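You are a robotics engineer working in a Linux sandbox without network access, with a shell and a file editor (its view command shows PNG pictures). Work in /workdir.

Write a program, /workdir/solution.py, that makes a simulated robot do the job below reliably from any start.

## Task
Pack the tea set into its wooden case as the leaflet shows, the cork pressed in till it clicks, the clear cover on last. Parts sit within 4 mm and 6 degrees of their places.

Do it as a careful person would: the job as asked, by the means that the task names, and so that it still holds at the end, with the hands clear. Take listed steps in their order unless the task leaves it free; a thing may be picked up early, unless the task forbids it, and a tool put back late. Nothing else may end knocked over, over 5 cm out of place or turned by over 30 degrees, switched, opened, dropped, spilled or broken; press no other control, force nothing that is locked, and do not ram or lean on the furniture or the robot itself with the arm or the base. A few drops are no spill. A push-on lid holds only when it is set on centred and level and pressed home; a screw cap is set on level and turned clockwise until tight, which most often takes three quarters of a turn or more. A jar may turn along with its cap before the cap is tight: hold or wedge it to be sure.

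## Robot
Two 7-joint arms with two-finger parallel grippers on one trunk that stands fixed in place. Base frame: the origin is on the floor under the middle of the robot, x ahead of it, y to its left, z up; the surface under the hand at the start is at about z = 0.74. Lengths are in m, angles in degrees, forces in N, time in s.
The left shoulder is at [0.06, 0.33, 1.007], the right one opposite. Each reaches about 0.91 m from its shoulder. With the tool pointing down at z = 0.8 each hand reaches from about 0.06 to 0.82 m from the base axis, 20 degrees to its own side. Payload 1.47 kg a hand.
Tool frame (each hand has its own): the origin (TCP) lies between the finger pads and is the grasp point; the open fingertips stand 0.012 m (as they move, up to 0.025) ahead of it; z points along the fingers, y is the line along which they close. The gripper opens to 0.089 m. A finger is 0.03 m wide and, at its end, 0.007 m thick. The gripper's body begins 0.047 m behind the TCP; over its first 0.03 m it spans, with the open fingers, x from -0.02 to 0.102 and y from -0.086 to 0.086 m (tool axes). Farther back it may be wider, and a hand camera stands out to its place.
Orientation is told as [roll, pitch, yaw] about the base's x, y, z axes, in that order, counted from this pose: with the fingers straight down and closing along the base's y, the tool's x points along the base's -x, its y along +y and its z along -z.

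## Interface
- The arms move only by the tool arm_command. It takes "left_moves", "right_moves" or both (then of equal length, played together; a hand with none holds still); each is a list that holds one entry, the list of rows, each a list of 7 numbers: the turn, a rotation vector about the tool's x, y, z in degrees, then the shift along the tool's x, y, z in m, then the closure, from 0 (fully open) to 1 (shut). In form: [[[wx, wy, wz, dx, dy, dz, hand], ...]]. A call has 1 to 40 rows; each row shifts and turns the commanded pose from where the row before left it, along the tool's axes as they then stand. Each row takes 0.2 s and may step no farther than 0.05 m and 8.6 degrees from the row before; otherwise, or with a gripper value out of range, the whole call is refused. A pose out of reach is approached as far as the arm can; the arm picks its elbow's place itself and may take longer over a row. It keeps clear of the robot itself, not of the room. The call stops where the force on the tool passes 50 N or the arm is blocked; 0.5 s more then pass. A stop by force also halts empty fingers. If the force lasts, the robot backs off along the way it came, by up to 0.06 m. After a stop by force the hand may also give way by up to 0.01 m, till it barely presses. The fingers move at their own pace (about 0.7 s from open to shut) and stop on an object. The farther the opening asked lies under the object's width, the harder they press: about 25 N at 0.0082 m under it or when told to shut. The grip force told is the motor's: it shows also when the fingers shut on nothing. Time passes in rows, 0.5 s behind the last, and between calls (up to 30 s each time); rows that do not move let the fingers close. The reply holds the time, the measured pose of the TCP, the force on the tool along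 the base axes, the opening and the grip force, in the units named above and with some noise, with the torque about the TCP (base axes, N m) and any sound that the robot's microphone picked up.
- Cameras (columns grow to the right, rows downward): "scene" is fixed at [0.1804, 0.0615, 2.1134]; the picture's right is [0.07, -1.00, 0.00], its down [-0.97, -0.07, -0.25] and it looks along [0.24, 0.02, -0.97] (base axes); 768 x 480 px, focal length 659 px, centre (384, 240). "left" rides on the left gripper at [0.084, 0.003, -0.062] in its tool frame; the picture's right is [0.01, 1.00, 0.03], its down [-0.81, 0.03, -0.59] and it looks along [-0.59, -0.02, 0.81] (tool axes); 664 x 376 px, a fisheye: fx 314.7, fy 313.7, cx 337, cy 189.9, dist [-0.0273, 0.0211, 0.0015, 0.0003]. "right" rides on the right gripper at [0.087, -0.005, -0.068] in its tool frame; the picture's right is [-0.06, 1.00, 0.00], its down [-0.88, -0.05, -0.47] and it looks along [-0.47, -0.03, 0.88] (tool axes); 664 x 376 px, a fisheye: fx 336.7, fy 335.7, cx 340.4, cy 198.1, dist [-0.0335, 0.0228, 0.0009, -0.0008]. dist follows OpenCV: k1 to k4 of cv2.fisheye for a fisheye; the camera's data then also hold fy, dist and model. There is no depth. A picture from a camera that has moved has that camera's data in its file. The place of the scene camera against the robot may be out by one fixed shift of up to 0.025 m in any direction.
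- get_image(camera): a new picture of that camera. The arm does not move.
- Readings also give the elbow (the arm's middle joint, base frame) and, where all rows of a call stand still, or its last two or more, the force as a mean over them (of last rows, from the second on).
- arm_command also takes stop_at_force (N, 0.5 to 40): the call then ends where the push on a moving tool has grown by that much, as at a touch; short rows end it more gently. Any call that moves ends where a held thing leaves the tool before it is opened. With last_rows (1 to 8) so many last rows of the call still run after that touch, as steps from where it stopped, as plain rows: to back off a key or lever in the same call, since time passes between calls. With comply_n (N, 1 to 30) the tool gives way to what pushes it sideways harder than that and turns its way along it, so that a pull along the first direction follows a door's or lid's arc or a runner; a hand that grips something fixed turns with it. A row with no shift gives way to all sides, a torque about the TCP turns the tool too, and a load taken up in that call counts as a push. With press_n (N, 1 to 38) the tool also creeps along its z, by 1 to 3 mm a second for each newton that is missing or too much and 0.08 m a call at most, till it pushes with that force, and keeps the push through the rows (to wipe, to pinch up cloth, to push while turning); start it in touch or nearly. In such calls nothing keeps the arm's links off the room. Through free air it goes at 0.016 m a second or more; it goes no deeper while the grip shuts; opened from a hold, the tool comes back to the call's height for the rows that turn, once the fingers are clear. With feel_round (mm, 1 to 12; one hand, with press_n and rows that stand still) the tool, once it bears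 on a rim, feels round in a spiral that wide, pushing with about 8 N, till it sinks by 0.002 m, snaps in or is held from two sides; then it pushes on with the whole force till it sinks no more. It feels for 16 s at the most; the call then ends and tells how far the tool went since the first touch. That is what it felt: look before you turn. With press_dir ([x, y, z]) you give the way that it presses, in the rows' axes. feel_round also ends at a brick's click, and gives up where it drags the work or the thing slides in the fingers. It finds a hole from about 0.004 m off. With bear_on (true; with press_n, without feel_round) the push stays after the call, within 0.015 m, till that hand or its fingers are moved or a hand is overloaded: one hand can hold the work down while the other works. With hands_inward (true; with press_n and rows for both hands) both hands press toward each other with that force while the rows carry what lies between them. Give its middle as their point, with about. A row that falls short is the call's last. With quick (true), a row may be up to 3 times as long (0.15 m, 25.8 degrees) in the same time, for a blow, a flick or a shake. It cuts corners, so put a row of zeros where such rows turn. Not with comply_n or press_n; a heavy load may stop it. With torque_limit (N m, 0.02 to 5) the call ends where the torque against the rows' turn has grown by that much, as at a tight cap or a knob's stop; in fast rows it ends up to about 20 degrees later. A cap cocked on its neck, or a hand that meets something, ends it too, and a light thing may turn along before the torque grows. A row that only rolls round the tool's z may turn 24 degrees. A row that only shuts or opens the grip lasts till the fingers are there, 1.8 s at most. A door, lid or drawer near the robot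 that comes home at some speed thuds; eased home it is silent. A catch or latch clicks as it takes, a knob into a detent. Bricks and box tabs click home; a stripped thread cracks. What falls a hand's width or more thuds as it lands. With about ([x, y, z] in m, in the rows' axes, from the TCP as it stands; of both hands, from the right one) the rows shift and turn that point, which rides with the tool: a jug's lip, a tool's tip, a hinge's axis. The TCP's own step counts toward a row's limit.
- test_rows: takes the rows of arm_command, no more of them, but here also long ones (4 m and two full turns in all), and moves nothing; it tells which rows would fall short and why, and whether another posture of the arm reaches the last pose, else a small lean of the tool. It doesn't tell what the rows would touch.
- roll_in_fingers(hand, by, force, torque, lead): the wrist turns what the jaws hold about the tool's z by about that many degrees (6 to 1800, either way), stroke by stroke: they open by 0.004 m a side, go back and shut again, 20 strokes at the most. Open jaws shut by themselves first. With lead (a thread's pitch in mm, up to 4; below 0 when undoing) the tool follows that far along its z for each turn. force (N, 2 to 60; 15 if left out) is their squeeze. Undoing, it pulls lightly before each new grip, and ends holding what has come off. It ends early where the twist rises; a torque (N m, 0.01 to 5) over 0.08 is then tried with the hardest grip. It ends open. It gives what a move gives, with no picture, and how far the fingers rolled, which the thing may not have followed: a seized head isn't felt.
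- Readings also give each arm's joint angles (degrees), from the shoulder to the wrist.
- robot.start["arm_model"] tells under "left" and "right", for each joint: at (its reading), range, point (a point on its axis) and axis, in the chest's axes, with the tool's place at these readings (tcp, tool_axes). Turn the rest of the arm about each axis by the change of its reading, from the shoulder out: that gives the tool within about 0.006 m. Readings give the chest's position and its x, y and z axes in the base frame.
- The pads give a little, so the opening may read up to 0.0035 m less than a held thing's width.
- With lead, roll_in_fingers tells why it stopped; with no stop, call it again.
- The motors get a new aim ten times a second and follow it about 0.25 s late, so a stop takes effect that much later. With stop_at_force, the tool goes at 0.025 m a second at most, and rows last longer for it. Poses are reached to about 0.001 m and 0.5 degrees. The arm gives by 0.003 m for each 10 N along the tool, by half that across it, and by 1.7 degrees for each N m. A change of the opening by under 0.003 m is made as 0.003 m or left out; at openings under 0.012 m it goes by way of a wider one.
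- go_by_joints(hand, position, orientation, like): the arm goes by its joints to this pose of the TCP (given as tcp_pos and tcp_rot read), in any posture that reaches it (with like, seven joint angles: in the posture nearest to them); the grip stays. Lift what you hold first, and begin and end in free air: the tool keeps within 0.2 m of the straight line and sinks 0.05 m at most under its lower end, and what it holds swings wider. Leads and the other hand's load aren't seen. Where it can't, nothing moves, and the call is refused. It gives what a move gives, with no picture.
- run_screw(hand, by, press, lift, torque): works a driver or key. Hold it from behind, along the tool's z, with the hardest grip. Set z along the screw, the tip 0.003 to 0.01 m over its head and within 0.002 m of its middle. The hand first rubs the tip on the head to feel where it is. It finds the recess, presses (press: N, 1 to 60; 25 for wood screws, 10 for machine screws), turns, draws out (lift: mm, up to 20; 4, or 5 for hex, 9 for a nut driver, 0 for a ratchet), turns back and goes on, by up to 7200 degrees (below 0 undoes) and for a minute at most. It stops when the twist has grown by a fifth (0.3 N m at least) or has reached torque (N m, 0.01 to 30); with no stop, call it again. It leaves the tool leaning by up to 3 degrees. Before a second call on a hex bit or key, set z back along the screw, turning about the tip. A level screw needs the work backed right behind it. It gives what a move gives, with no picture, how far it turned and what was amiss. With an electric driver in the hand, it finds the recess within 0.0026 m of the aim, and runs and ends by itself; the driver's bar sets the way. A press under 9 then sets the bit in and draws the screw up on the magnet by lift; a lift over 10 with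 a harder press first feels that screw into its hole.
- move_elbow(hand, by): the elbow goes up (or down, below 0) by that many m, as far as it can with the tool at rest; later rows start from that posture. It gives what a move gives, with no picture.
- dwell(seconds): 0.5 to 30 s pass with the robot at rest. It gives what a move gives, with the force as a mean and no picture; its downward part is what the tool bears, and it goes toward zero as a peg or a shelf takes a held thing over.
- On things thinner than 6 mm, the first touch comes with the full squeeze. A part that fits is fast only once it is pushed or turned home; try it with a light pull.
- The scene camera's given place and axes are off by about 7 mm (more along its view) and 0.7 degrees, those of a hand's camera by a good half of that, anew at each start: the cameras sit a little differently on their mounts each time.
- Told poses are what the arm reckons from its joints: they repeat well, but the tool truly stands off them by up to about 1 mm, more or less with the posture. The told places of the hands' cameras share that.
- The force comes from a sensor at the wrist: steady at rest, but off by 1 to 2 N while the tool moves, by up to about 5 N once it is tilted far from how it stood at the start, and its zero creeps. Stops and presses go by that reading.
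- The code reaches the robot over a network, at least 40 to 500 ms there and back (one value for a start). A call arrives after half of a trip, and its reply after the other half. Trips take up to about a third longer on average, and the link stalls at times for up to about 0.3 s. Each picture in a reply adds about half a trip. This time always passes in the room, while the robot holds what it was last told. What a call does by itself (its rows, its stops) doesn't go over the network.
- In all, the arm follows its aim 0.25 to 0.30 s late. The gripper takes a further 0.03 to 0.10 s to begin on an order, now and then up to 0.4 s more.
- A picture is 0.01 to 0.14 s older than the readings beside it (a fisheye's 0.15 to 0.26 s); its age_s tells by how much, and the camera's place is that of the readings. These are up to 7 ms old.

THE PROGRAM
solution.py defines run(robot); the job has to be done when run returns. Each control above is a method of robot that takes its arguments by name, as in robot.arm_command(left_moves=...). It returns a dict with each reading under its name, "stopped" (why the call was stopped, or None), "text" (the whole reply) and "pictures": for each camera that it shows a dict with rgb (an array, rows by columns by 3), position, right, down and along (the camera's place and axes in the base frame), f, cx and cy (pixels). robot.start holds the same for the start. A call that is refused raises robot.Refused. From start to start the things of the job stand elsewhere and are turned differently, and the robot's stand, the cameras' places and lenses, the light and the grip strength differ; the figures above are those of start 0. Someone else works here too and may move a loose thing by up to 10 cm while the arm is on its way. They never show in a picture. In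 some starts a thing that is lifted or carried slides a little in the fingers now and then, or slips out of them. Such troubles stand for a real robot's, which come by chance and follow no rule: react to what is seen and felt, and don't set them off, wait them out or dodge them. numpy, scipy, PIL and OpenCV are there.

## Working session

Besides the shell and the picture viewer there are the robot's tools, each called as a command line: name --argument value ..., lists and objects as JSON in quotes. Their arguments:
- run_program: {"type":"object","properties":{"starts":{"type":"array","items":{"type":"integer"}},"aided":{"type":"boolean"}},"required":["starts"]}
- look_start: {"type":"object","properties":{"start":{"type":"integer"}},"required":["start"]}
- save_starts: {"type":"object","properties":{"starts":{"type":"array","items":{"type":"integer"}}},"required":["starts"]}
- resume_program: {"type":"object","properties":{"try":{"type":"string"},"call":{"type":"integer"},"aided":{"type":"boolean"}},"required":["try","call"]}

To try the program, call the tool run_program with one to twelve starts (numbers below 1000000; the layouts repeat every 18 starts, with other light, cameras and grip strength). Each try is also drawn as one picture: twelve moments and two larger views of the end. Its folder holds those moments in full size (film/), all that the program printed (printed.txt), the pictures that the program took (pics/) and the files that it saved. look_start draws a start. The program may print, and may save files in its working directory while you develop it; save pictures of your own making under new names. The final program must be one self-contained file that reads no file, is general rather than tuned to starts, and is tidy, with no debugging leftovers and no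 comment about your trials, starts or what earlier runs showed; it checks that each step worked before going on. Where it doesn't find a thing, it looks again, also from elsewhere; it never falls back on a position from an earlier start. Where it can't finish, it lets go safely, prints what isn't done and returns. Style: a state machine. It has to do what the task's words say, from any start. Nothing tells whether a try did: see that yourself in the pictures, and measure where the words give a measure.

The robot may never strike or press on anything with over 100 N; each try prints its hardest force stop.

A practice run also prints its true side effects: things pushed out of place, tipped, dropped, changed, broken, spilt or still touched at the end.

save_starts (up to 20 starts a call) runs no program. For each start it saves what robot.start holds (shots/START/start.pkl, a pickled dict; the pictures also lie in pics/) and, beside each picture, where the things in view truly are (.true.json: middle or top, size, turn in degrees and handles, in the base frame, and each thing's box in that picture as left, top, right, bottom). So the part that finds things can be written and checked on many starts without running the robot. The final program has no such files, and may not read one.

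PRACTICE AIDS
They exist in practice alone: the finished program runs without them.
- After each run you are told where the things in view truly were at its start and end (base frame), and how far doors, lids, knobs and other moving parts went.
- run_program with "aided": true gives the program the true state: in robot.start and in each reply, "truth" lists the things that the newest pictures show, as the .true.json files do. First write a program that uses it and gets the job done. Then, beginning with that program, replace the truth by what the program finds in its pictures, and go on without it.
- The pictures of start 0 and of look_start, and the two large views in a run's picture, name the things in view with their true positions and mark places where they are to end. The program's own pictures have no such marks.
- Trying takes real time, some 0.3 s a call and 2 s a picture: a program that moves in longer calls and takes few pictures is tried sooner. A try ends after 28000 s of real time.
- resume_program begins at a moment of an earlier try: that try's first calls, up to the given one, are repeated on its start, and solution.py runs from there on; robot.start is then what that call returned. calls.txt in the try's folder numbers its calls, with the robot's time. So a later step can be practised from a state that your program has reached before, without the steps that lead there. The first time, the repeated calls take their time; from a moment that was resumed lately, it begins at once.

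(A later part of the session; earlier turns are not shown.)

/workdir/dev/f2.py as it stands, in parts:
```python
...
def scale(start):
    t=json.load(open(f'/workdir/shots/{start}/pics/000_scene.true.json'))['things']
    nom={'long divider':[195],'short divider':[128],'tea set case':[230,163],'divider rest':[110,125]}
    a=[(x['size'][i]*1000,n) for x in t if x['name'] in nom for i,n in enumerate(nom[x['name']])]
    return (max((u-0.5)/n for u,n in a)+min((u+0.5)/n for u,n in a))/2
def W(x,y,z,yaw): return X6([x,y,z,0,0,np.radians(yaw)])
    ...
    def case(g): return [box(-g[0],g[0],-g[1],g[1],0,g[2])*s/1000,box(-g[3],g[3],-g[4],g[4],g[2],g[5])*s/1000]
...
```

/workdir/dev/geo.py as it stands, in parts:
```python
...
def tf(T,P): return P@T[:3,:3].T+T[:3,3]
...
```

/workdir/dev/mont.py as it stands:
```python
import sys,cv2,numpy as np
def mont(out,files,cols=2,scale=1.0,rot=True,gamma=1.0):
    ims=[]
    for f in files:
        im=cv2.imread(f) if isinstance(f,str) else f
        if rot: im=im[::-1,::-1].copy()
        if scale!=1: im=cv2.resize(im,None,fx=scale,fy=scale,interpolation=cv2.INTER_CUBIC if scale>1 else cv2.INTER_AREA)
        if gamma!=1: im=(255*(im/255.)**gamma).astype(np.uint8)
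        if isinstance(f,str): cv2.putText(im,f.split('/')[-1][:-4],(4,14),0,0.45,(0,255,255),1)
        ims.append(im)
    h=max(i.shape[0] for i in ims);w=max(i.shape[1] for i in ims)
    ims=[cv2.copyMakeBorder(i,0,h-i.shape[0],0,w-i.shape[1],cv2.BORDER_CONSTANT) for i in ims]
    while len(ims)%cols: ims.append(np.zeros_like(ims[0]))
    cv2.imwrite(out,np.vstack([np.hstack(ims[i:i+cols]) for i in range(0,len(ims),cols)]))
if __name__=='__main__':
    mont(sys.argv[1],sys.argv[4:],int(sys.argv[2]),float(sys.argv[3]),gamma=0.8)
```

View /workdir/my/a.png

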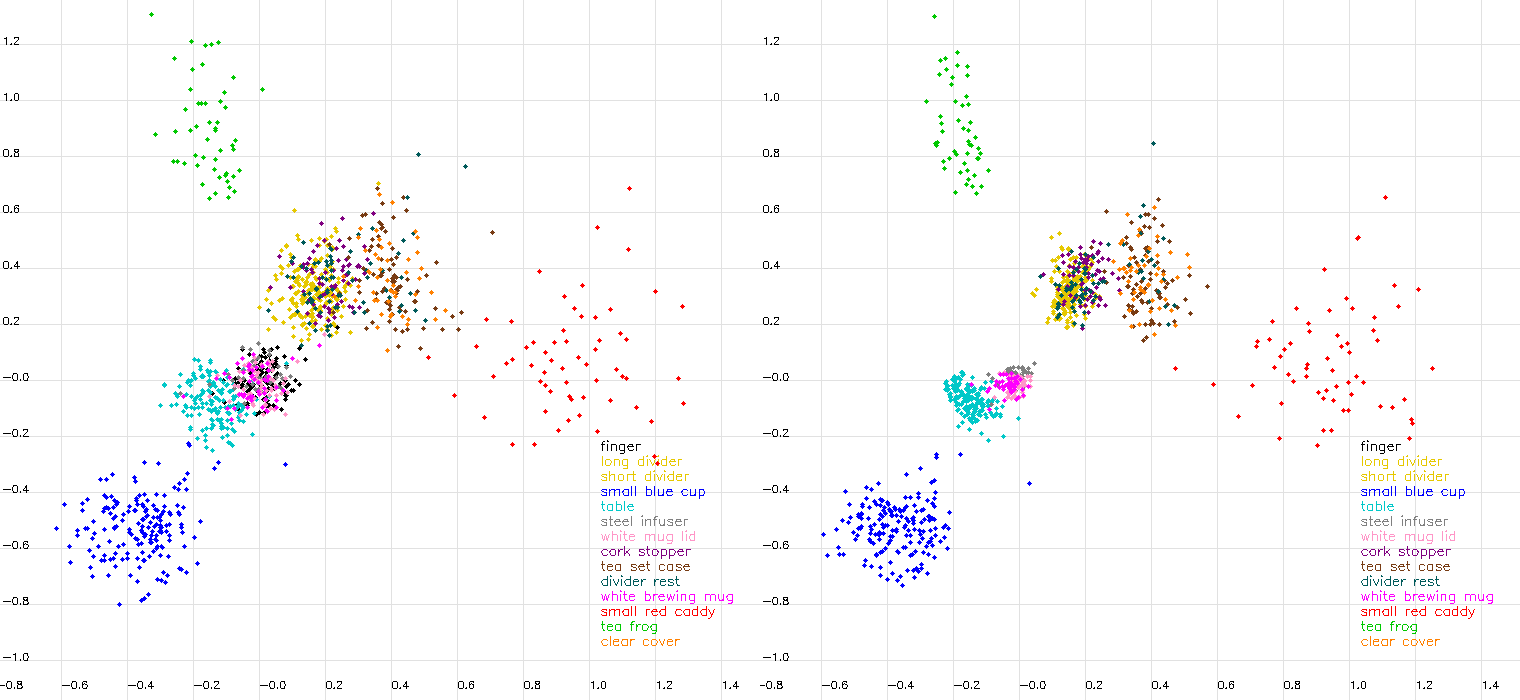

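```bash
cd /workdir/dev; cat > lay.py <<'EOF'
from geo import *
from f2 import scale,W
import os
def bp(st,u,v,z):
    p=pickle.load(open(f'../shots/{st}/start.pkl','rb'))['pictures']['scene'];d=p['along']+p['right']*(u-p['cx'])/p['f']+p['down']*(v-p['cy'])/p['f']
    return p['position']+d*(z-p['position'][2])/d[2]
print('0 corner',bp(0,140,105,0),bp(0,95,340,0),'table',bp(0,148,278,.74),bp(0,555,345,.74),bp(0,581,51,.74))
print('6 corner',bp(6,207,97,0),bp(6,70,390,0),'table',bp(6,187,271,.74),bp(6,578,410,.74),bp(6,656,114,.74),'leaf',bp(6,352,110,.74),bp(6,527,167,.74))
for L in range(18):
    T={}
    for st in (L,L+18,L+36):
      for c in ('scene','left','right'):
        for a in json.load(open(f'../shots/{st}/pics/000_{c}.true.json'))['things']: 
            if not any(k[0]==a['name'] and np.hypot(k[1]-a['centre'][0],k[2]-a['centre'][1])<.005 for k in T): T[(a['name'],*a['centre'][:2])]=a
    T=list(T.values());s=scale(L)
    d={a['name']:a for a in T};R=d['divider rest'];Ri=np.linalg.inv(W(*R['centre'],R['yaw']))
    dv=sorted([(round(float(tf(Ri,np.array(a['centre']))[1]/s*1000)),round(float(tf(Ri,np.array(a['centre']))[0]/s*1000)),a['name'][0],round((a['yaw']-R['yaw']+90)%180-90)) for a in T if a['name'].endswith('divider')])
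    sm=[a for a in T if max(a['size'])<.065 and a['name']!='tea brick'];P=np.array([a['centre'][:2] for a in sm])
    D=np.linalg.norm(P[:,None]-P,axis=2)+np.eye(len(P))
    rl=lambda p:(round(float(np.hypot(p[0]-.06,p[1]-.33)),2),round(float(np.hypot(p[0]-.06,p[1]+.33)),2))
    rr=np.array([rl(p) for p in P])
    print(L,'s%.3f'%s,dv,'gap%.0f'%(D.min()/s*1000),'case',rl(d['tea set case']['centre']),'cov',rl(d['clear cover']['centre']),'long',rl(d['long divider']['centre'])[0],'near',rr.min(),'far',rr.min(1).max(),'farL',rr[:,0].max())
EOF
python3 lay.py
```

```text
0 corner [1.1383 0.9829 0.    ] [0.3214 0.9941 0.    ] table [0.4091 0.5789 0.74  ] [ 0.3295 -0.2819  0.74  ] [ 1.0106 -0.3368  0.74  ]
6 corner [1.1341 0.8098 0.    ] [0.0883 1.0178 0.    ] table [0.3803 0.4935 0.74  ] [ 0.2136 -0.3446  0.74  ] [ 0.8878 -0.4762  0.74  ] leaf [0.7992 0.206  0.74  ] [ 0.7181 -0.1985  0.74  ]
0 s0.946 [(-45, 1, 's', 0), (-18, -16, 's', 2), (59, -16, 'l', 1)] gap70 case (0.58, 0.72) cov (0.74, 0.6) long 0.67 near 0.38 far 0.58 farL 0.66
1 s1.076 [(-45, -1, 's', 0), (0, 0, 's', 0), (26, -6, 'l', 4)] gap78 case (0.46, 0.79) cov (0.64, 0.72) long 0.53 near 0.28 far 0.62 farL 0.62
2 s0.926 [(-45, 0, 's', 0), (0, 0, 's', 0), (22, -5, 'l', 1)] gap100 case (0.43, 0.71) cov (0.7, 0.56) long 0.49 near 0.24 far 0.61 farL 0.61
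3 s1.030 [(-45, -1, 's', 0), (-17, 3, 's', 2), (21, -1, 'l', 8)] gap75 case (0.47, 0.6) cov (0.7, 0.49) long 0.56 near 0.23 far 0.59 farL 0.59
4 s1.034 [(-45, 0, 's', 0), (0, 0, 's', 0), (26, -2, 'l', -1)] gap90 case (0.42, 0.74) cov (0.73, 0.61) long 0.4 near 0.24 far 0.57 farL 0.57
5 s1.071 [(-27, 11, 's', -6), (0, 0, 's', 0), (46, -1, 'l', -1)] gap110 case (0.56, 0.65) cov (0.84, 0.52) long 0.6 near 0.3 far 0.71 farL 0.71
6 s1.038 [(-45, -1, 's', 0), (0, 0, 's', 1), (20, 22, 'l', 2)] gap81 case (0.58, 0.62) cov (0.75, 0.52) long 0.69 near 0.36 far 0.68 farL 0.68
7 s1.028 [(-45, 0, 's', 0), (0, 0, 's', 0), (45, 0, 'l', 0)] gap97 case (0.45, 0.81) cov (0.63, 0.73) long 0.49 near 0.29 far 0.59 farL 0.63
8 s0.986 [(-45, 0, 's', 0), (0, 0, 's', 0), (46, 0, 'l', 0)] gap84 case (0.4, 0.82) cov (0.51, 0.67) long 0.54 near 0.27 far 0.61 farL 0.61
9 s0.970 [(-45, 0, 's', 0), (0, 0, 's', -1), (45, 1, 'l', 0)] gap97 case (0.52, 0.66) cov (0.7, 0.51) long 0.6 near 0.29 far 0.69 farL 0.69
10 s1.081 [(-44, 0, 's', 0), (0, 0, 's', 0), (45, 0, 'l', 0)] gap72 case (0.55, 0.66) cov (0.74, 0.49) long 0.68 near 0.29 far 0.72 farL 0.73
11 s0.973 [(-45, 1, 's', 0), (0, 0, 's', 0), (22, -6, 'l', 6)] gap72 case (0.43, 0.7) cov (0.6, 0.57) long 0.49 near 0.23 far 0.4 farL 0.56
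12 s0.961 [(-45, 0, 's', 0), (0, 0, 's', 0), (59, 2, 'l', 1)] gap84 case (0.54, 0.76) cov (0.72, 0.68) long 0.7 near 0.37 far 0.68 farL 0.68
13 s0.964 [(-46, 1, 's', 0), (-22, -13, 's', -2), (28, 4, 'l', -1)] gap68 case (0.44, 0.7) cov (0.57, 0.49) long 0.61 near 0.3 far 0.58 farL 0.58
14 s0.944 [(-33, 12, 's', 0), (0, 0, 's', 0), (61, 14, 'l', 1)] gap90 case (0.56, 0.65) cov (0.76, 0.57) long 0.72 near 0.25 far 0.52 farL 0.69
15 s1.006 [(-45, 0, 's', 0), (0, 0, 's', 0), (31, 10, 'l', -3)] gap91 case (0.48, 0.65) cov (0.74, 0.43) long 0.59 near 0.25 far 0.64 farL 0.64
16 s0.947 [(-44, -1, 's', 0), (0, 0, 's', 0), (21, -2, 'l', 10)] gap78 case (0.44, 0.72) cov (0.72, 0.59) long 0.45 near 0.23 far 0.61 farL 0.61
17 s0.924 [(-45, 0, 's', 0), (16, -7, 's', 0), (25, -10, 'l', 5)] gap102 case (0.57, 0.48) cov (0.93, 0.55) long 0.46 near 0.28 far 0.59 farL 0.77
```

```bash
mkdir -p /workdir/src; cd /workdir/src; cat > a_head.py <<'EOF'
"""Packs the tea set into its wooden case, step by step as the leaflet shows.

The hand cameras are calibrated on the fingers and on the case. Parts are found by colour and
shape, then measured by fitting their outlines. A state machine (Packer) takes each part through
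locate, pick, carry, set down and check, and goes back a state where a check fails.

Poses are 4 x 4 matrices in the base frame. A part's origin is the middle of its underside.
Shapes are given in mm for a case 230 mm long; the set's real scale is measured.
"""
from dataclasses import dataclass, field
from functools import cached_property
from itertools import combinations, permutations, product

import cv2
import numpy as np
from scipy.ndimage import gaussian_filter1d
from scipy.spatial import ConvexHull
from scipy.spatial.transform import Rotation

MM = 0.001
UP = np.array([0.0, 0.0, 1.0])
FINGERS_DOWN = np.diag([-1.0, 1.0, -1.0, 1.0])


# ---------------------------------------------------------------- geometry

def pose(position=(0, 0, 0), yaw=0.0, pitch=0.0, roll=0.0):
    matrix = np.eye(4)
    matrix[:3, :3] = Rotation.from_euler("xyz", [roll, pitch, yaw], degrees=True).as_matrix()
    matrix[:3, 3] = position
    return matrix


def motion(step):
    """The pose for a shift (m) and a rotation vector (degrees)."""
    matrix = np.eye(4)
    matrix[:3, :3] = cv2.Rodrigues(np.radians(np.asarray(step[3:6], float)))[0]
    matrix[:3, 3] = step[:3]
    return matrix


def step_between(start, goal):
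    """The shift and rotation vector, in the axes of start, that lead to goal."""
    relative = inverse(start) @ goal
    return np.r_[relative[:3, 3], Rotation.from_matrix(relative[:3, :3]).as_rotvec(degrees=True)]


def inverse(matrix):
    return np.linalg.inv(matrix)


def transform(matrix, points):
    return np.asarray(points) @ matrix[:3, :3].T + matrix[:3, 3]


def shifted(matrix, shift):
    moved = matrix.copy()
    moved[:3, 3] += shift
    return moved


def raised(matrix, height):
    return shifted(matrix, UP * height)


def at_height(matrix, z):
    return raised(matrix, z - matrix[2, 3])


def scaled(matrix, factor):
    return matrix @ np.diag([factor, factor, factor, 1.0])


def yaw_of(matrix):
    return np.degrees(np.arctan2(matrix[1, 0] - matrix[0, 1], matrix[0, 0] + matrix[1, 1]))


def tilt_of(matrix):
    return np.degrees(np.arccos(np.clip(matrix[2, 2], -1, 1)))


def wrapped(angle, period=360.0):
    return (angle + period / 2) % period - period / 2


def length(vectors):
    return np.linalg.norm(vectors, axis=-1)


def unit(vectors):
    return vectors / (length(vectors)[..., None] + 1e-12)


def block(xs, ys, zs):
    return np.array(list(product(xs, ys, zs)), float)


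def slab(half_x, half_y, bottom, top):
    return block((-half_x, half_x), (-half_y, half_y), (bottom, top))


def lathe(*profile, sides=48):
    """The corners of a round solid with the given (radius, height) profile."""
    angles = np.linspace(0, 2 * np.pi, sides, endpoint=False)
    return np.concatenate([np.c_[r * np.cos(angles), r * np.sin(angles), np.full(sides, z)]
                           for r, z in profile])


def faces(solid):
    """The planes that bound a convex solid, as rows (normal, offset), negative inside."""
    return np.unique(ConvexHull(solid).equations.round(6), axis=0)


def placed_faces(planes, matrix, scale=1.0):
    normals = planes[:, :3] @ matrix[:3, :3].T
    return np.c_[normals, planes[:, 3] * scale - normals @ matrix[:3, 3]]


def clearance(points, solids):
    """How far the nearest of the points stays outside the solids (given by their faces)."""
    return min(((points @ s[:, :3].T + s[:, 3]).max(axis=1).min() for s in solids), default=1.0)


EOF
cat > b_shapes.py <<'EOF'
# ---------------------------------------------------------------- the parts and the gripper

@dataclass(eq=False)
class Outline:
    """Convex solids of one colour whose common silhouette is looked for between two heights.

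    Without a colour, it is the near lip of a mouth: an edge with a darker inside.
    """
    colour: str
    solids: list
    heights: tuple = (-np.inf, np.inf)


@dataclass(eq=False)
class Kind:
    name: str
    outlines: list
    bulk: list              # convex solids that block the view and the hand
    width: float = 0.0      # between the pads
    grips: tuple = ()       # (offset along the part, height of the fingertips, cost)
    period: float = 15.0    # the turn after which it looks the same

    @cached_property
    def faces(self):
        return [faces(solid) for solid in self.bulk]

    @cached_property
    def corners(self):
        return np.concatenate(self.bulk)

    @cached_property
    def height(self):
        return self.corners[:, 2].max()

    @cached_property
    def radius(self):
        return length(self.corners[:, :2]).max()

    @property
    def colour(self):
        return self.outlines[0].colour


def pot(name, colour, profile, mouth, fingertips):
    top = profile[-1][1]
    outlines = [Outline(colour, [lathe(*profile)], (20, top + 1)), Outline("", [lathe((mouth, top - 1))])]
    return Kind(name, outlines, [lathe(*profile, sides=16)], 2 * max(profile)[0], ((0, fingertips, 0),))


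def divider(name, half, offsets):
    grips = tuple((side * offset, fingertips, cost + extra)
                  for offset, cost in offsets for side in {np.sign(offset), -np.sign(offset)}
                  for fingertips, extra in ((11, 0), (17.5, 1)))
    plate = [slab(half, 2.5, 0, 28)]
    return Kind(name, [Outline("tan", plate, (10, 29))], plate, 5, grips, 180)


FLOOR, WALL_TOP, CELL = 8.0, 31.0, 67.0
CASE = Kind("case", [Outline("brown", [slab(114.6, 81.1, 0.4, 8.4), slab(104.7, 71.2, FLOOR, 30.6)])],
            [slab(115, 81.5, 0, FLOOR)]
            + [block((-105, 105), (64.5 * s, 71.5 * s), (FLOOR, WALL_TOP)) for s in (1, -1)]
            + [block((98 * s, 105 * s), (-71.5, 71.5), (FLOOR, WALL_TOP)) for s in (1, -1)], period=360)
LONG = divider("long divider", 97.5, ((0, 0), (60, 3), (72, 4), (82, 5), (90, 6)))
SHORT = divider("short divider", 64, ((26, 0), (38, 1), (52, 4)))
MUG = pot("mug", "grey", ((19, 0), (24, 5), (26.5, 14), (27.4, 30), (27.4, 44), (26, 46)), 22.8, 31)
CADDY = pot("caddy", "red", ((17, 0), (21.5, 5), (23.8, 14), (24.3, 30), (24.3, 48), (23, 50)), 19.8, 32)
CUP = pot("cup", "blue", ((14, 0), (19.5, 7), (23, 18), (25, 32), (25.4, 40), (24, 42)), 21, 30)
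FROG = Kind("frog", [Outline("bark", [lathe((16.5, 0), (16.5, 33))], (-1, 28))],
            [lathe((17, 0), (17, 54), sides=16)], 33, ((0, 19, 0),), 360)
CORK = Kind("cork", [Outline("tan", [lathe((23, 9), (23, 22))])],
            [lathe((23, 9), (23, 22), sides=16), lathe((18, 0), (18, 9), sides=16)], 46, ((0, 10.5, 0),))
INFUSER = Kind("infuser", [Outline("grey", [lathe((26.2, 30), (26.2, 40)), lathe((17, 0), (19, 30))], (29, 41)),
                           Outline("", [lathe((18.5, 40))])],
               [lathe((26.2, 30), (26.2, 40), sides=16), lathe((17, 0), (19, 30), sides=16)],
               52.5, ((0, 31, 0),))
LID = Kind("lid", [Outline("grey", [lathe((26, 7), (26, 10), (8, 16)), lathe((7, 15), (7, 24)),
                                    lathe((7, 23), (9, 26), (9, 29), (5, 31))])],
           [lathe((16, 0), (26, 7), (26, 10), (8, 16), sides=16), lathe((8, 16), (9, 31), sides=16)],
           17, ((0, 18, 0),))
COVER = Kind("cover", [Outline("brown", [slab(110.2, 76.7, 0, 91)]), Outline("brown", [slab(34, 7, 91, 113)])],
             [slab(110.2, 76.7, 0, 91), slab(35, 7.5, 91, 113)], 15, ((0, 94, 0),), 180)

FULL_OPENING = 0.0888


def fingertip(opening):
    """How far the fingertips stand ahead of the TCP: the fingers swing on links of 55 mm."""
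    return np.sqrt(0.055 ** 2 - (opening / 2 - 0.009) ** 2) - 0.030


def rounded_plate(half, radius, ys, end):
    angles = np.linspace(0, np.pi / 2, 5)
    edge = [(half - radius * (1 - np.cos(a)), end - radius * (1 - np.sin(a))) for a in angles] + [(half, -40)]
    return np.array([(side * x, y, z) for x, z in edge for side in (1, -1) for y in ys])


# One finger, in mm from the middle of its tip's inner edge.
FINGER = [rounded_plate(15.7, 4.8, (2.15, 6.9), 0), rounded_plate(15.0, 4.1, (0, 2.15), -1.7),
          block((-10, 10), (6.9, 13.9), (-40, -14.3))]
KNUCKLE = np.r_[block((-20, 20), (1, 16), (-31,)), block((-20, 20), (-25, 44), (-62, -90))]
CAMERA_BODY = block((0.02, 0.06, 0.112), (-0.025, 0, 0.025), (-0.045, -0.09))


def both_fingers(solids, opening):
    """Solids of one finger, for both fingers in the tool frame."""
    root = np.array([0, opening / 2, fingertip(opening)])
    return [(solid * MM + root) * (1, side, 1) for side in (1, -1) for solid in solids]


def hand_points(opening):
    """Points on the surface of the gripper in the tool frame, to test for room."""
    across = np.linspace(-1, 1, 9)
    finger = [block(15.5 * across, (0, 3.5, 7), (0, -7, -14, -24)), block(10 * across, (10.5, 14), (-13, -22, -31)),
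              block(20 * across[::2], (18,), (-33,)), block(20 * across[::2], (31,), (-48,)),
              block(20 * across[::2], (44,), (-60, -90))]
    return np.concatenate(both_fingers(finger, opening) + [CAMERA_BODY])


@dataclass(eq=False)
class Thing:
    kind: Kind
    pose: np.ndarray
    mm: float               # the length of one of its shape's millimetres
    seat: np.ndarray = field(default=None)  # its place in the case's frame, once it has one

    @property
    def position(self):
        return self.pose[:3, 3]

    def points(self, points):
        return transform(self.pose, np.asarray(points, float) * self.mm)

    def top(self):
        return self.points(self.kind.corners)[:, 2].max()

    def solids(self):
        return [placed_faces(planes, self.pose, self.mm) for planes in self.kind.faces]


EOF
cat > c_view.py <<'EOF'
# ---------------------------------------------------------------- pictures

# Mean and spread of log(red / green) and log(green / blue), with the grey fingers as white.
PALETTE = {
    "table": ((-0.15, -0.08), (0.045, 0.05)),
    "grey": ((-0.01, 0.01), (0.045, 0.05)),
    "blue": ((-0.38, -0.52), (0.16, 0.16)),
    "green": ((-0.17, 0.85), (0.09, 0.24)),
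    "tan": ((0.15, 0.33), (0.06, 0.11)),
    "brown": ((0.39, 0.38), (0.08, 0.14)),
    "red": ((0.9, 0.05), (0.22, 0.16)),
}
WIDEST_RAY = np.radians(57)


def sample(image, pixels):
    """The image at subpixel places, given as an array (..., 2)."""
    flat = pixels.reshape(-1, pixels.shape[-2], 2).astype(np.float32)
    values = cv2.remap(image, flat, None, cv2.INTER_LINEAR, borderMode=cv2.BORDER_REPLICATE)
    return values.reshape(pixels.shape[:-1] + image.shape[2:])


class View:
    """A picture of a hand camera, with the tool's pose and the opening at that moment."""

    def __init__(self, hand, picture, opening):
        self.hand, self.opening = hand, opening
        self.rgb = np.asarray(picture["rgb"])
        self.tool = camera_pose(picture) @ inverse(hand.told_mount)
        self.focal = np.array([picture["f"], picture["fy"]])
        self.centre = np.array([picture["cx"], picture["cy"]]) - 0.5
        self.distortion = np.r_[np.asarray(picture["dist"])[::-1], 1.0]

    @property
    def camera(self):
        return self.tool @ self.hand.mount

    def pixels(self, points):
        """Where points in the camera's frame show in the picture."""
        aside = np.hypot(points[..., 0], points[..., 1]) + 1e-12
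        angle = np.arctan2(aside, points[..., 2])
        bent = angle * np.polyval(self.distortion, angle ** 2)
        return points[..., :2] * (bent / aside)[..., None] * self.focal + self.centre

    def project(self, points):
        return self.pixels(transform(inverse(self.camera), points))

    def rays(self, pixels):
        """The directions in the base frame that the pixels look along."""
        flat = (pixels - self.centre) / self.focal
        angle = bent = length(flat)
        for _ in range(6):
            angle = bent / np.polyval(self.distortion, angle ** 2)
        return np.c_[unit(flat) * np.sin(angle)[:, None], np.cos(angle)] @ self.camera[:3, :3].T

    @cached_property
    def framed(self):
        """1 where the lens gives a usable picture."""
        rows, columns = np.indices(self.rgb.shape[:2])
        mask = length((np.dstack([columns, rows]) - self.centre) / self.focal) < WIDEST_RAY
        return np.pad(mask[3:-3, 3:-3], 3).astype(np.uint8)

    @cached_property
    def open(self):
        """1 where the picture shows the room and not the fingers."""
        fingers = np.zeros_like(self.framed)
        for solid in both_fingers(FINGER + [KNUCKLE], self.opening):
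            corners = self.pixels(transform(inverse(self.hand.mount), solid))
            cv2.fillConvexPoly(fingers, cv2.convexHull(corners.round().astype(np.int32)), 1)
        return self.framed & (1 - cv2.dilate(fingers, np.ones((9, 9), np.uint8)))

    def chroma(self):
        logs = np.log(cv2.GaussianBlur(self.rgb.astype(np.float32), (0, 0), 1.0) * self.hand.white + 6)
        return logs[..., :2] - logs[..., 1:]

    @cached_property
    def colours(self):
        """For each colour, how likely each pixel is to have it (0 to 255)."""
        chroma = self.chroma()
        odds = {}
        for name, (mean, spread) in self.hand.palette.items():
            distance = (((chroma - np.float32(mean)) / np.float32(spread)) ** 2).sum(axis=2)
            odds[name] = (1 + distance / 8) ** -5
        total = sum(odds.values()) + 0.004
        odds["bark"] = odds["tan"] + odds["brown"] + odds["grey"]
        return {name: (255 * value / total).astype(np.uint8) for name, value in odds.items()}

    def colour_at(self, name, pixels):
        return sample(self.colours[name], pixels) / np.float32(255)


def camera_pose(picture):
    matrix = pose(picture["position"])
    axes = np.c_[picture["right"], picture["down"], picture["along"]]
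    matrix[:3, :3] = Rotation.from_matrix(axes).as_matrix()
    return matrix


# ---------------------------------------------------------------- fitting outlines

def silhouette(solids, eye, spacing):
    """Points on the common silhouette of convex solids as seen from eye, with outward normals."""
    cones, pieces = [], []
    for solid in solids:
        rays = unit(solid - eye)
        middle = unit(rays.mean(axis=0))
        flat = rays @ np.linalg.svd(middle[None])[2][1:].T / np.maximum(rays @ middle, 0.02)[:, None]
        first = cv2.convexHull(np.float32(1000 * flat), returnPoints=False)[:, 0]
        second = np.roll(first, -1)
        normals = unit(np.cross(rays[first], rays[second]))
        normals *= -np.sign(normals @ middle)[:, None]
        along = np.r_[0, np.cumsum(length(rays[first] - rays[second]))]
        marks = np.arange(spacing / 2, along[-1], spacing)
        edge = np.searchsorted(along, marks) - 1
        share = ((marks - along[edge]) / np.diff(along)[edge])[:, None]
        cones.append(normals)
        pieces.append((solid[first[edge]] * (1 - share) + solid[second[edge]] * share, normals[edge]))
    kept = []
    for own, (points, normals) in zip(cones, pieces):
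        outside = np.ones(len(points), bool)
        for cone, beyond in product(cones, (0.002, 0.009)):
            if cone is not own:
                outside &= ((unit(points - eye) + beyond * normals) @ cone.T).max(axis=1) > 0
        kept.append(np.c_[points, normals][outside])
    return np.hsplit(np.concatenate(kept), 2)


def hidden(eye, points, solids, margin=1.2 * MM):
    """Which of the points lie behind or within the solids (given by their faces)."""
    blocked = np.zeros(len(points), bool)
    for planes in solids:
        slope = (points - eye) @ planes[:, :3].T + 1e-12
        crossing = (margin - planes[:, :3] @ eye - planes[:, 3]) / slope
        enter = np.where(slope < 0, crossing, 0).max(axis=1)
        blocked |= enter < np.minimum(np.where(slope > 0, crossing, 1).min(axis=1), 1)
    return blocked


@dataclass(eq=False)
class Sighting:
    """An outline expected in a view; place(x) takes the outline's points to the camera's frame."""
    view: View
    outline: Outline
    place: callable
    blockers: list = ()

    def expected(self, x):
        """The outline's visible points, with their pixels and outward directions in the picture."""
        view, matrix = self.view, self.place(x)
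        eye = inverse(matrix)[:3, 3]
        points, normals = silhouette(self.outline.solids, eye, 0.011)
        low, high = self.outline.heights
        seen = transform(matrix, points)
        pixels = view.pixels(seen)
        keep = (points[:, 2] > low) & (points[:, 2] < high)
        if len(points):
            keep &= sample(view.framed if self.outline.colour == "dark" else view.open, pixels) > 0
        if not self.outline.colour:
            keep &= (unit(points * (1, 1, 0)) * unit(eye - points)).sum(axis=1) > 0.05
        keep &= ~hidden(view.camera[:3, 3], transform(view.camera, seen), self.blockers)
        normals = unit(normals @ matrix[:3, :3].T)
        along = unit(view.pixels(seen + 1e-4 * np.cross(normals, unit(seen))) - pixels)
        return points[keep], pixels[keep], np.c_[-along[:, 1], along[:, 0]][keep]

    def edges(self, x, reach):
        """For each visible point, the best edge within reach (pixels) across the outline."""
        points, pixels, outward = self.expected(x)
        if not len(points):
            return points, pixels, outward, np.zeros(0)
        offsets = np.arange(-reach - 3, reach + 3.1, 0.5)
        line = pixels[:, None] + outward[:, None] * offsets[:, None]
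        along = (outward[:, ::-1] * (1, -1))[:, None]
        image = self.view.rgb.astype(np.float32)
        profile = np.mean([sample(image, line + aside * along) for aside in (-1.3, 0, 1.3)], axis=0)
        slope = 2 * gaussian_filter1d(profile, 1.6, axis=1, order=1, mode="nearest")
        brighter = slope.mean(axis=2)
        strength = np.hypot(brighter, 1.5 * length(slope - brighter[..., None]))
        if self.outline.colour in ("", "dark"):
            fitting = 1.0 * (brighter > 0)
        else:
            colour = self.view.colour_at(self.outline.colour, line)
            fitting = np.roll(colour, 4, axis=1) * (1 - 0.6 * np.roll(colour, -5, axis=1))
        peak = (strength >= np.roll(strength, 1, axis=1)) & (strength >= np.roll(strength, -1, axis=1))
        merit = peak * (np.abs(offsets) <= reach) * fitting * strength ** 2 / (strength ** 2 + 16)
        best = np.clip((merit * np.exp(-0.5 * (offsets / reach) ** 2)).argmax(axis=1), 1, len(offsets) - 2)
        index = np.arange(len(points))
        before, at, after = (strength[index, best + k] for k in (-1, 0, 1))
        offset = offsets[best] + 0.25 * np.clip((before - after) / (before - 2 * at + after - 1e-9), -1, 1)
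        return points, pixels + outward * offset[:, None], outward, np.clip(4 * merit[index, best] - 0.2, 0, 1)


@dataclass
class Fit:
    x: np.ndarray
    support: float      # the share of the visible outline that lies on an edge
    count: int          # the number of outline points on an edge


def fit(sightings, spread, reaches=(8, 4, 2), start=None):
    """Robust least squares for the parameters x, which are near zero within spread."""
    spread = np.asarray(spread, float)
    x = np.zeros(len(spread)) if start is None else np.array(start, float)
    for reach in reaches:
        edges = [sighting.edges(x, reach) for sighting in sightings]
        trust = np.concatenate([edge[3] for edge in edges])

        def misses(at):
            return np.concatenate([((s.view.pixels(transform(s.place(at), points)) - found) * outward).sum(axis=1)
                                   for s, (points, found, outward, _) in zip(sightings, edges)])

        miss = misses(x)
        slopes = np.stack([(misses(x + 0.01 * step) - miss) / 0.01 for step in np.diag(spread)], axis=1)
        change = np.zeros(len(x))
        for softness in np.geomspace(reach, max(reach / 5, 0.5), 8):
            weights = trust / (1 + ((miss + slopes @ change) / softness) ** 2)
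            change = -np.linalg.solve(slopes.T * weights @ slopes + np.eye(len(x)),
                                      slopes.T @ (weights * miss) + x / spread)
        x = x + change * spread
    on_edge = (np.abs(misses(x)) < 1.2) & (trust > 0.2)
    return Fit(x, on_edge.sum() / max(len(on_edge), 1), int(on_edge.sum()))


EOF
cat > d_hand.py <<'EOF'
# ---------------------------------------------------------------- the arms

class Trouble(Exception):
    """A step did not work."""


class Hand:
    """One arm with its gripper and its camera."""

    ROW_SHIFT, ROW_TURN = 0.04, 8.0

    def __init__(self, robot, side):
        self.robot, self.side = robot, side
        start = robot.start
        model = start["arm_model"][side]
        joints = np.array(model["point"])
        tool_z = np.array(model["tool_axes"])[2]
        self.shoulder = joints[0] + start["chest position"]
        self.stretch = length(joints[3] - joints[0]) + length(joints[4] - joints[3])
        self.wrist_back = (model["tcp"] - joints[4]) @ tool_z
        self.wrist_aside = length(np.cross(model["tcp"] - joints[4], tool_z))
        self.roll_sense = -np.sign(model["axis"][6] @ tool_z)
        self.closure = 0.0
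        self.heard = ""
        self.read(start)
        self.aim = self.tool
        self.told_mount = self.mount = inverse(self.tool) @ camera_pose(start["pictures"][side])
        self.white = np.ones(3, np.float32)
        self.palette = dict(PALETTE)

    def read(self, reply):
        roll, pitch, yaw = reply[f"{self.side}_tcp_rot"]
        self.tool = pose(reply[f"{self.side}_tcp_pos"], yaw, pitch, roll) @ FINGERS_DOWN
        self.opening = reply[f"{self.side}_grip_width"]
        self.force = np.array(reply[f"{self.side}_force"])
        self.moment = np.array(reply[f"{self.side}_moment"])
        self.roll = self.roll_sense * reply[f"{self.side}_joint angles"][6]

    def look(self):
        return View(self, self.robot.get_image(camera=self.side)["pictures"][self.side], self.opening)

    def bearing(self, position):
        """The direction (degrees) and level distance of a position from the shoulder."""
        x, y = position[:2] - self.shoulder[:2]
        return np.degrees(np.arctan2(y, x)), np.hypot(x, y)

    def roll_for(self, tool):
        """About the last joint's angle at a pose; it is 180 with the camera facing the shoulder."""
        return wrapped(yaw_of(tool @ FINGERS_DOWN) - self.bearing(tool[:3, 3])[0] + 180)

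    def slack(self, tool):
        """How far the arm is from being stretched, and from being folded, at a pose."""
        arm = tool[:3, 3] - self.wrist_back * tool[:3, 2] - self.shoulder
        along = arm @ tool[:3, 2]
        span = np.hypot(length(arm - along * tool[:3, 2]) - self.wrist_aside, along)
        return self.stretch - 0.005 - span, span - 0.155

    def eased(self, tool):
        """The pose, leaning about the fingertips as little as it takes to be in reach, and that lean."""
        stretched, folded = self.slack(tool)
        if min(stretched, folded) >= 0:
            return tool, 0.0
        axis = tool[:3, :3].T @ unit(np.cross(tool[:3, 3] - self.shoulder, UP)) * (1 if stretched < 0 else -1)
        tips = pose((0, 0, 0.02))
        for lean in np.arange(0.5, 40, 0.5):
            leaning = tool @ tips @ motion(np.r_[0, 0, 0, lean * axis]) @ inverse(tips)
            if min(self.slack(leaning)) >= 0:
                return leaning, lean
        return tool, np.inf

    def play(self, poses, **options):
        """Moves through the poses, one a row. Returns why it stopped early, or None."""
        for first in range(0, len(poses), 40):
            rows = []
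            for goal in poses[first:first + 40]:
                step = step_between(self.aim, goal)
                rows.append([float(value) for value in (*step[3:], *step[:3], self.closure)])
                self.aim = goal
            reply = self.robot.arm_command(**{f"{self.side}_moves": [rows]}, **options)
            self.read(reply)
            self.heard = reply["text"].lower()
            lag = step_between(self.aim, self.tool)
            if reply["stopped"] or "press_n" in options or length(lag[:3]) > 3 * MM or length(lag[3:]) > 1.5:
                self.aim = self.tool
            if reply["stopped"]:
                return reply["stopped"]
        return None

    def between(self, start, goal, shift=ROW_SHIFT):
        """Poses on the straight way from start to goal, a row apart."""
        step = step_between(start, goal)
        count = int(np.ceil(max(length(step[:3]) / shift, length(step[3:]) / self.ROW_TURN, 1e-6)))
        return [start @ motion(step * k / count) for k in range(1, count + 1)]

    def through(self, stations, shift=ROW_SHIFT):
        return [tool for start, goal in zip([self.aim] + stations, stations) for tool in self.between(start, goal, shift)]

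    def go(self, *stations, shift=ROW_SHIFT):
        """Moves through free air on straight lines and comes to rest."""
        stopped = self.play(self.through([*stations, stations[-1]], shift))
        miss = step_between(stations[-1], self.tool)
        if stopped or length(miss[:3]) > 5 * MM or length(miss[3:]) > 3:
            raise Trouble(f"the {self.side} arm did not get there ({stopped or 'out of reach'})")

    def feel(self, goal, force, shift):
        """Moves toward goal until it is there or touches something. Tells whether it touched."""
        return self.play(self.through([goal], shift), stop_at_force=force) is not None

    def arc(self, goal, z):
        """Poses at height z that swing round the shoulder, the way that the last joint allows."""
        def spread_out(tool, roll):
            upright = tool @ FINGERS_DOWN
            direction, distance = self.bearing(tool[:3, 3])
            yaw = yaw_of(upright)
            lean = step_between(pose(tool[:3, 3], yaw), upright)[3:]
            expected = direction + roll - 180
            return np.r_[direction, distance, expected + wrapped(yaw - expected), lean]

        start, end = spread_out(self.aim, self.roll), spread_out(goal, self.roll_for(goal))
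        change = np.abs(end - start)
        way = np.hypot(np.radians(change[0]) * max(start[1], end[1]), change[1])
        count = int(max(way / self.ROW_SHIFT, length(change[2:]) / self.ROW_TURN) * 1.05) + 2
        poses = []
        for direction, distance, yaw, *lean in np.linspace(start, end, count):
            position = transform(pose((*self.shoulder[:2], z), direction), (distance, 0, 0))
            poses.append(self.eased(pose(position, yaw) @ motion((0, 0, 0, *lean)) @ FINGERS_DOWN)[0])
        return poses

    def travel(self, goal, z):
        """Goes to height z, swings over to the goal and goes to its height."""
        self.go(*self.arc(goal, z), self.eased(goal)[0])

    def settle(self, goal, within=0.4 * MM):
        """Works off what the joints' friction leaves between the tool and the goal."""
        for _ in range(4):
            miss = step_between(self.tool, goal)
            if length(miss[:2]) < within and length(miss[3:]) < within / MM * 0.6:
                break
            self.play([self.aim @ motion(0.8 * miss)] * 2)

    def set_opening(self, opening, wait=True):
        self.closure = float(np.clip(1 - opening / FULL_OPENING, 0, 1))
        if wait:
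            self.play([self.aim] * 2)

    def facing(self, position, pitch=0.0):
        """A pose with the camera on the robot's side, turned as little as the last joint allows."""
        yaw = min(0.0, self.bearing(np.asarray(position))[0] - 20)
        return pose(position, yaw, pitch) @ FINGERS_DOWN

    def park(self):
        outward = np.sign(self.shoulder[1])
        goal = self.facing(self.shoulder + (0.24, 0.14 * outward, 0.03))
        if length(goal[:3, 3] - self.tool[:3, 3]) > 0.02:
            self.travel(goal, goal[2, 3])


EOF
cd ../dev; cat > hooks.py <<'EOF'


# ---- development hooks (not part of the final program)
import pickle as _pk, sys as _sys, time as _time, traceback as _tb
_LOG = []
class _Spy:
    def __init__(self, robot):
        self._r = robot; self.start = robot.start; self.Refused = robot.Refused; self.truth = robot.start.get('truth'); self.n = 0
    def __getattr__(self, name):
        f = getattr(self._r, name)
        def call(**kw):
            r = f(**kw); self.n += 1
            st = [x.name for x in _tb.extract_stack()[:-1]]
            st = st[len(st) - st[::-1].index('run'):]
            e = {k: v for k, v in r.items() if k not in ('pictures',)}
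            e.update(call=name, n=self.n, stack=st, kw={k: (v if 'moves' not in k else len(v[0])) for k, v in kw.items()}, cpu=_time.process_time())
            if r.get('pictures'): e['pics'] = {c: {k: v for k, v in p.items() if k != 'rgb'} for c, p in r['pictures'].items()}
            if 'truth' in r: self.truth = r['truth']
            if name != 'get_image': e.pop('truth', None)
            _LOG.append(e)
            return r
        return call
def note(*a, **k):
    _LOG.append({'call': 'note', 'text': ' '.join(str(x) for x in a), **k})
_run = run
def run(robot):
    np.set_printoptions(suppress=True, precision=4, linewidth=200)
    try:
        _run(_Spy(robot))
    except Exception:
        print(_tb.format_exc())
    finally:
        s = {k: v for k, v in robot.start.items() if k != 'pictures'}
        s['pics'] = {c: {k: v for k, v in p.items() if k != 'rgb'} for c, p in robot.start['pictures'].items()}
        _pk.dump((s, _LOG), open('log.pkl', 'wb'))
EOF
cat > collect.py <<'EOF'
def run(robot):
    hands = {s: Hand(robot, s) for s in ('left', 'right')}
    T = {a['name']: a for a in robot.start['truth']}
    c = np.array(T['tea set case']['centre']); z0 = T['tea set case']['foot_top_z'][0]
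    things = list(robot.start['truth'])
    for side, out in (('left', 1), ('right', -1)):
        h = hands[side]; hands['right' if side == 'left' else 'left'].park()
        for k, (x, y, pitch) in enumerate([(0.40, 0.10 + 0.22 * out, 10), (c[0] - 0.10, c[1] + 0.30 * out, 20), (c[0] + 0.05, c[1] + 0.30 * out, 5),
                            (c[0] + 0.03, c[1] + 0.06 * out, 0), (c[0] - 0.10, c[1] + 0.08 * out, 20)]):
            p = np.array([x, y, 1.0]); d = h.bearing(p)[1]
            lim = 0.62 - pitch * 0.004
            if d > lim: p[:2] = h.shoulder[:2] + (p[:2] - h.shoulder[:2]) * lim / d
            h.set_opening(0.02 if k in (1, 4) else 1, wait=False)
            try: h.travel(h.facing(p, pitch), 1.0)
            except Trouble as e: print(e, p)
            h.play([h.aim])
            note('survey'); h.look()
            for a in robot.truth:
                if not any(a['name'] == b['name'] and length(np.array(a['centre']) - b['centre']) < 0.02 for b in things): things.append(a)
        h.set_opening(0.06, wait=False)
        az = h.bearing(c)[0]
        for rel in (-20, -110, -250):
            g = pose((c[0], c[1], z0 + 0.14), az + rel) @ FINGERS_DOWN
            if h.eased(g)[1] > 20: continue
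            try: h.travel(g, z0 + 0.17)
            except Trouble as e: print(e, g[:3, 3], h.heard[-400:])
            note('case'); h.look()
        for a in things:
            p = np.array(a['centre'])
            if a['name'] in ('tea set case', 'leaflet', 'tea brick', 'divider rest') or 'mailer' in a['name']: continue
            if (p[1] > 0) != (out > 0): continue
            az = h.bearing(p)[0]
            yaw = az - np.random.uniform(20, 90)
            if 'divider' in a['name'] or 'cover' in a['name']: yaw = az - 15 - (az - 15 - a['yaw']) % 180
            h.set_opening(0.016 if 'divider' in a['name'] else 0.07, wait=False)
            g = pose((p[0], p[1], a['foot_top_z'][1] + 0.06), yaw) @ FINGERS_DOWN
            try: h.travel(g, z0 + 0.18)
            except Trouble as e: print(e, g[:3, 3], h.heard[-400:])
            note('part', a['name']); h.look()
EOF
cd ..; cat src/a_head.py src/b_shapes.py src/c_view.py src/d_hand.py dev/collect.py dev/hooks.py > solution.py; python3 -c "import solution"
```

```text
(no output)
```

run_program --starts '[14,17,10]' --aided true

```text
start 14: the program ran to its end; ended at 134 s after 70 calls; force stops 0; side effects: none; picture: runs/007_start14/film.png
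truly, at the start (base frame, m): long divider middle [0.774, 0.252, 0.76], turned -99.0 degrees; short divider middle [0.687, 0.269, 0.76], turned 80.0 degrees; short divider middle [0.72, 0.275, 0.76], turned 80.0 degrees; small blue cup middle [0.431, 0.5, 0.761], turned 41.0 degrees; small blue cup middle [0.48, 0.287, 0.761], turned 150.0 degrees; small blue cup middle [0.46, -0.112, 0.761], turned -124.0 degrees; white brewing mug middle [0.414, -0.262, 0.763], turned -105.0 degrees; steel infuser middle [0.427, 0.221, 0.76], turned -76.0 degrees; white mug lid middle [0.579, 0.293, 0.755], turned 23.0 degrees; small red caddy middle [0.352, -0.103, 0.764], turned 118.0 degrees; tea frog middle [0.305, -0.264, 0.766], turned -61.0 degrees; clear cover middle [0.615, -0.182, 0.794], turned 101.0 degrees; cork stopper middle [0.51, 0.424, 0.751], turned 154.0 degrees; tea set case middle [0.563, 0.085, 0.755], turned -41.0 degrees; divider rest middle [0.72, 0.275, 0.747], turned -100.0 degrees
truly, at the end (base frame, m): long divider middle [0.774, 0.252, 0.76], turned -99.0 degrees; short divider middle [0.687, 0.269, 0.76], turned 80.0 degrees; short divider middle [0.72, 0.275, 0.76], turned 80.0 degrees; small blue cup middle [0.431, 0.5, 0.761], turned 41.0 degrees; small blue cup middle [0.48, 0.287, 0.761], turned 150.0 degrees; small blue cup middle [0.46, -0.112, 0.761], turned -124.0 degrees; white brewing mug middle [0.414, -0.262, 0.763], turned -105.0 degrees; steel infuser middle [0.427, 0.221, 0.76], turned -76.0 degrees; white mug lid middle [0.579, 0.293, 0.755], turned 23.0 degrees; small red caddy middle [0.352, -0.103, 0.764], turned 118.0 degrees; tea frog middle [0.305, -0.264, 0.766], turned -61.0 degrees; clear cover middle [0.615,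 -0.182, 0.794], turned 101.0 degrees; cork stopper middle [0.51, 0.424, 0.751], turned 154.0 degrees; tea set case middle [0.563, 0.085, 0.755], turned -41.0 degrees; leaflet middle [0.877, 0.023, 0.873], turned -100.0 degrees; tea brick middle [0.53, -0.532, 0.75], turned -13.0 degrees
truly, parts that move: green mailer left inner wall turns from 90 (shut) to 0 (open) degrees: -0 at the start, -0 to -0 on the way, -0 at the end; green mailer left wall top turns from 90 (shut) to 0 (open) degrees: -0 at the start, -0 to -0 on the way, -0 at the end; green mailer left front ear turns from 90 (shut) to 0 (open) degrees: -0 at the start, -0 to -0 on the way, -0 at the end

start 17: the program ran to its end; ended at 153 s after 71 calls; force stops 0; side effects: none; picture: runs/007_start17/film.png
truly, at the start (base frame, m): long divider middle [0.487, 0.163, 0.767], turned -104.0 degrees; short divider middle [0.423, 0.175, 0.767], turned 71.0 degrees; short divider middle [0.478, 0.163, 0.767], turned 71.0 degrees; small blue cup middle [0.416, 0.275, 0.768], turned -80.0 degrees; small blue cup middle [0.298, -0.174, 0.768], turned 81.0 degrees; small blue cup middle [0.362, 0.072, 0.768], turned -81.0 degrees; white brewing mug middle [0.591, -0.073, 0.77], turned -33.0 degrees; steel infuser middle [0.596, 0.093, 0.767], turned -148.0 degrees; white mug lid middle [0.603, -0.216, 0.763], turned 120.0 degrees; small red caddy middle [0.347, -0.292, 0.772], turned -17.0 degrees; tea frog middle [0.296, 0.178, 0.774], turned -3.0 degrees; clear cover middle [0.607, -0.423, 0.801], turned 76.0 degrees; cork stopper middle [0.51, -0.23, 0.759], turned -163.0 degrees; divider rest middle [0.462, 0.162, 0.755], turned -109.0 degrees; leaflet middle [0.786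, -0.109, 0.881], turned -92.0 degrees; tea set case middle [0.468, -0.073, 0.763], turned -91.0 degrees
truly, at the end (base frame, m): long divider middle [0.487, 0.163, 0.767], turned -104.0 degrees; short divider middle [0.423, 0.175, 0.767], turned 71.0 degrees; short divider middle [0.478, 0.163, 0.767], turned 71.0 degrees; small blue cup middle [0.416, 0.275, 0.768], turned -80.0 degrees; small blue cup middle [0.298, -0.174, 0.768], turned 81.0 degrees; small blue cup middle [0.362, 0.072, 0.768], turned -81.0 degrees; white brewing mug middle [0.591, -0.073, 0.77], turned -33.0 degrees; steel infuser middle [0.596, 0.093, 0.767], turned -148.0 degrees; white mug lid middle [0.603, -0.216, 0.763], turned 120.0 degrees; small red caddy middle [0.347, -0.292, 0.772], turned -17.0 degrees; tea frog middle [0.296, 0.178, 0.774], turned -3.0 degrees; clear cover middle [0.607, -0.423, 0.801], turned 76.0 degrees; cork stopper middle [0.51, -0.23, 0.759], turned -163.0 degrees; tea set case middle [0.468, -0.073, 0.763], turned -91.0 degrees; leaflet middle [0.786, -0.109, 0.881], turned -92.0 degrees; divider rest middle [0.462, 0.162, 0.755], turned -109.0 degrees
truly, parts that move: green mailer left inner wall turns from 90 (shut) to 0 (open) degrees: -0 at the start, -0 to -0 on the way, -0 at the end; green mailer left wall top turns from 90 (shut) to 0 (open) degrees: -0 at the start, -0 to -0 on the way, -0 at the end

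start 10: the program ran to its end; ended at 143 s after 71 calls; force stops 0; side effects: none; picture: runs/007_start10/film.png
truly, at the start (base frame, m): long divider middle [0.735, 0.355, 0.769], turned -73.0 degrees; short divider middle [0.642, 0.327, 0.769], turned -73.0 degrees; short divider middle [0.688, 0.341, 0.769], turned 107.0 degrees; small blue cup middle [0.329, -0.233, 0.77], turned -35.0 degrees; small blue cup middle [0.502, 0.318, 0.77], turned 68.0 degrees; small blue cup middle [0.553, 0.488, 0.77], turned 174.0 degrees; white brewing mug middle [0.458, 0.382, 0.772], turned 128.0 degrees; steel infuser middle [0.706, -0.01, 0.769], turned 160.0 degrees; white mug lid middle [0.45, 0.25, 0.764], turned -109.0 degrees; small red caddy middle [0.38, 0.025, 0.775], turned 130.0 degrees; tea frog middle [0.407, 0.121, 0.777], turned -56.0 degrees; clear cover middle [0.538, -0.238, 0.809], turned 83.0 degrees; cork stopper middle [0.386, -0.115, 0.759], turned -155.0 degrees; tea set case middle [0.562, 0.097, 0.764], turned -107.0 degrees; divider rest middle [0.688, 0.341, 0.755], turned -73.0 degrees
truly, at the end (base frame, m): long divider middle [0.735, 0.355, 0.769], turned -73.0 degrees; short divider middle [0.642, 0.327, 0.769], turned -73.0 degrees; short divider middle [0.688, 0.341, 0.769], turned 107.0 degrees; small blue cup middle [0.329, -0.233, 0.77], turned -35.0 degrees; small blue cup middle [0.502, 0.318, 0.77], turned 68.0 degrees; small blue cup middle [0.553, 0.488, 0.77], turned 174.0 degrees; white brewing mug middle [0.458, 0.382, 0.772], turned 128.0 degrees; steel infuser middle [0.706, -0.01, 0.769], turned 160.0 degrees; white mug lid middle [0.45, 0.25, 0.764], turned -109.0 degrees; small red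 caddy middle [0.38, 0.025, 0.775], turned 130.0 degrees; tea frog middle [0.407, 0.121, 0.777], turned -56.0 degrees; clear cover middle [0.538, -0.238, 0.809], turned 83.0 degrees; cork stopper middle [0.386, -0.115, 0.759], turned -155.0 degrees; tea set case middle [0.562, 0.097, 0.764], turned -107.0 degrees; green mailer left inner wall middle [0.348, -0.513, 0.749], turned to -0.0 degrees (shut 90.0, open 0.0); tea brick middle [0.499, -0.528, 0.756], turned 2.0 degrees
truly, parts that move: green mailer left inner wall turns from 90 (shut) to 0 (open) degrees: -0 at the start, -0 to -0 on the way, -0 at the end; green mailer left wall top turns from 90 (shut) to 0 (open) degrees: -0 at the start, -0 to -0 on the way, -0 at the end; green mailer left outer wall turns from 90 (shut) to 0 (open) degrees: -0 at the start, -0 to -0 on the way, -0 at the end
```

```bash
cd /workdir; ls runs/007_start14; cat runs/007_*/printed.txt; ls runs/007_start14/pics/*.png | xargs -n1 basename | tr '\n' ' '; df -h . | tail -1; du -sh runs/007_start14; python3 dev/mont.py my/a.png 3 0.75 $(ls runs/007_start17/pics/*.png | sed -n '4,15p')
```

```text
calls.txt
film
film.png
log.pkl
pics
printed.txt
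solution.py
000_left.png 000_right.png 000_scene.png 005_left.png 009_left.png 012_left.png 016_left.png 020_left.png 022_left.png 025_left.png 028_left.png 031_left.png 033_left.png 036_left.png 038_left.png 041_left.png 044_left.png 046_left.png 049_left.png 054_right.png 058_right.png 061_right.png 065_right.png 069_right.png 071_right.png 074_right.png 077_right.png 080_right.png 082_right.png 085_right.png 087_right.png 090_right.png /dev/vda        252G  1.7G   80G   3% /
16M	runs/007_start14
```

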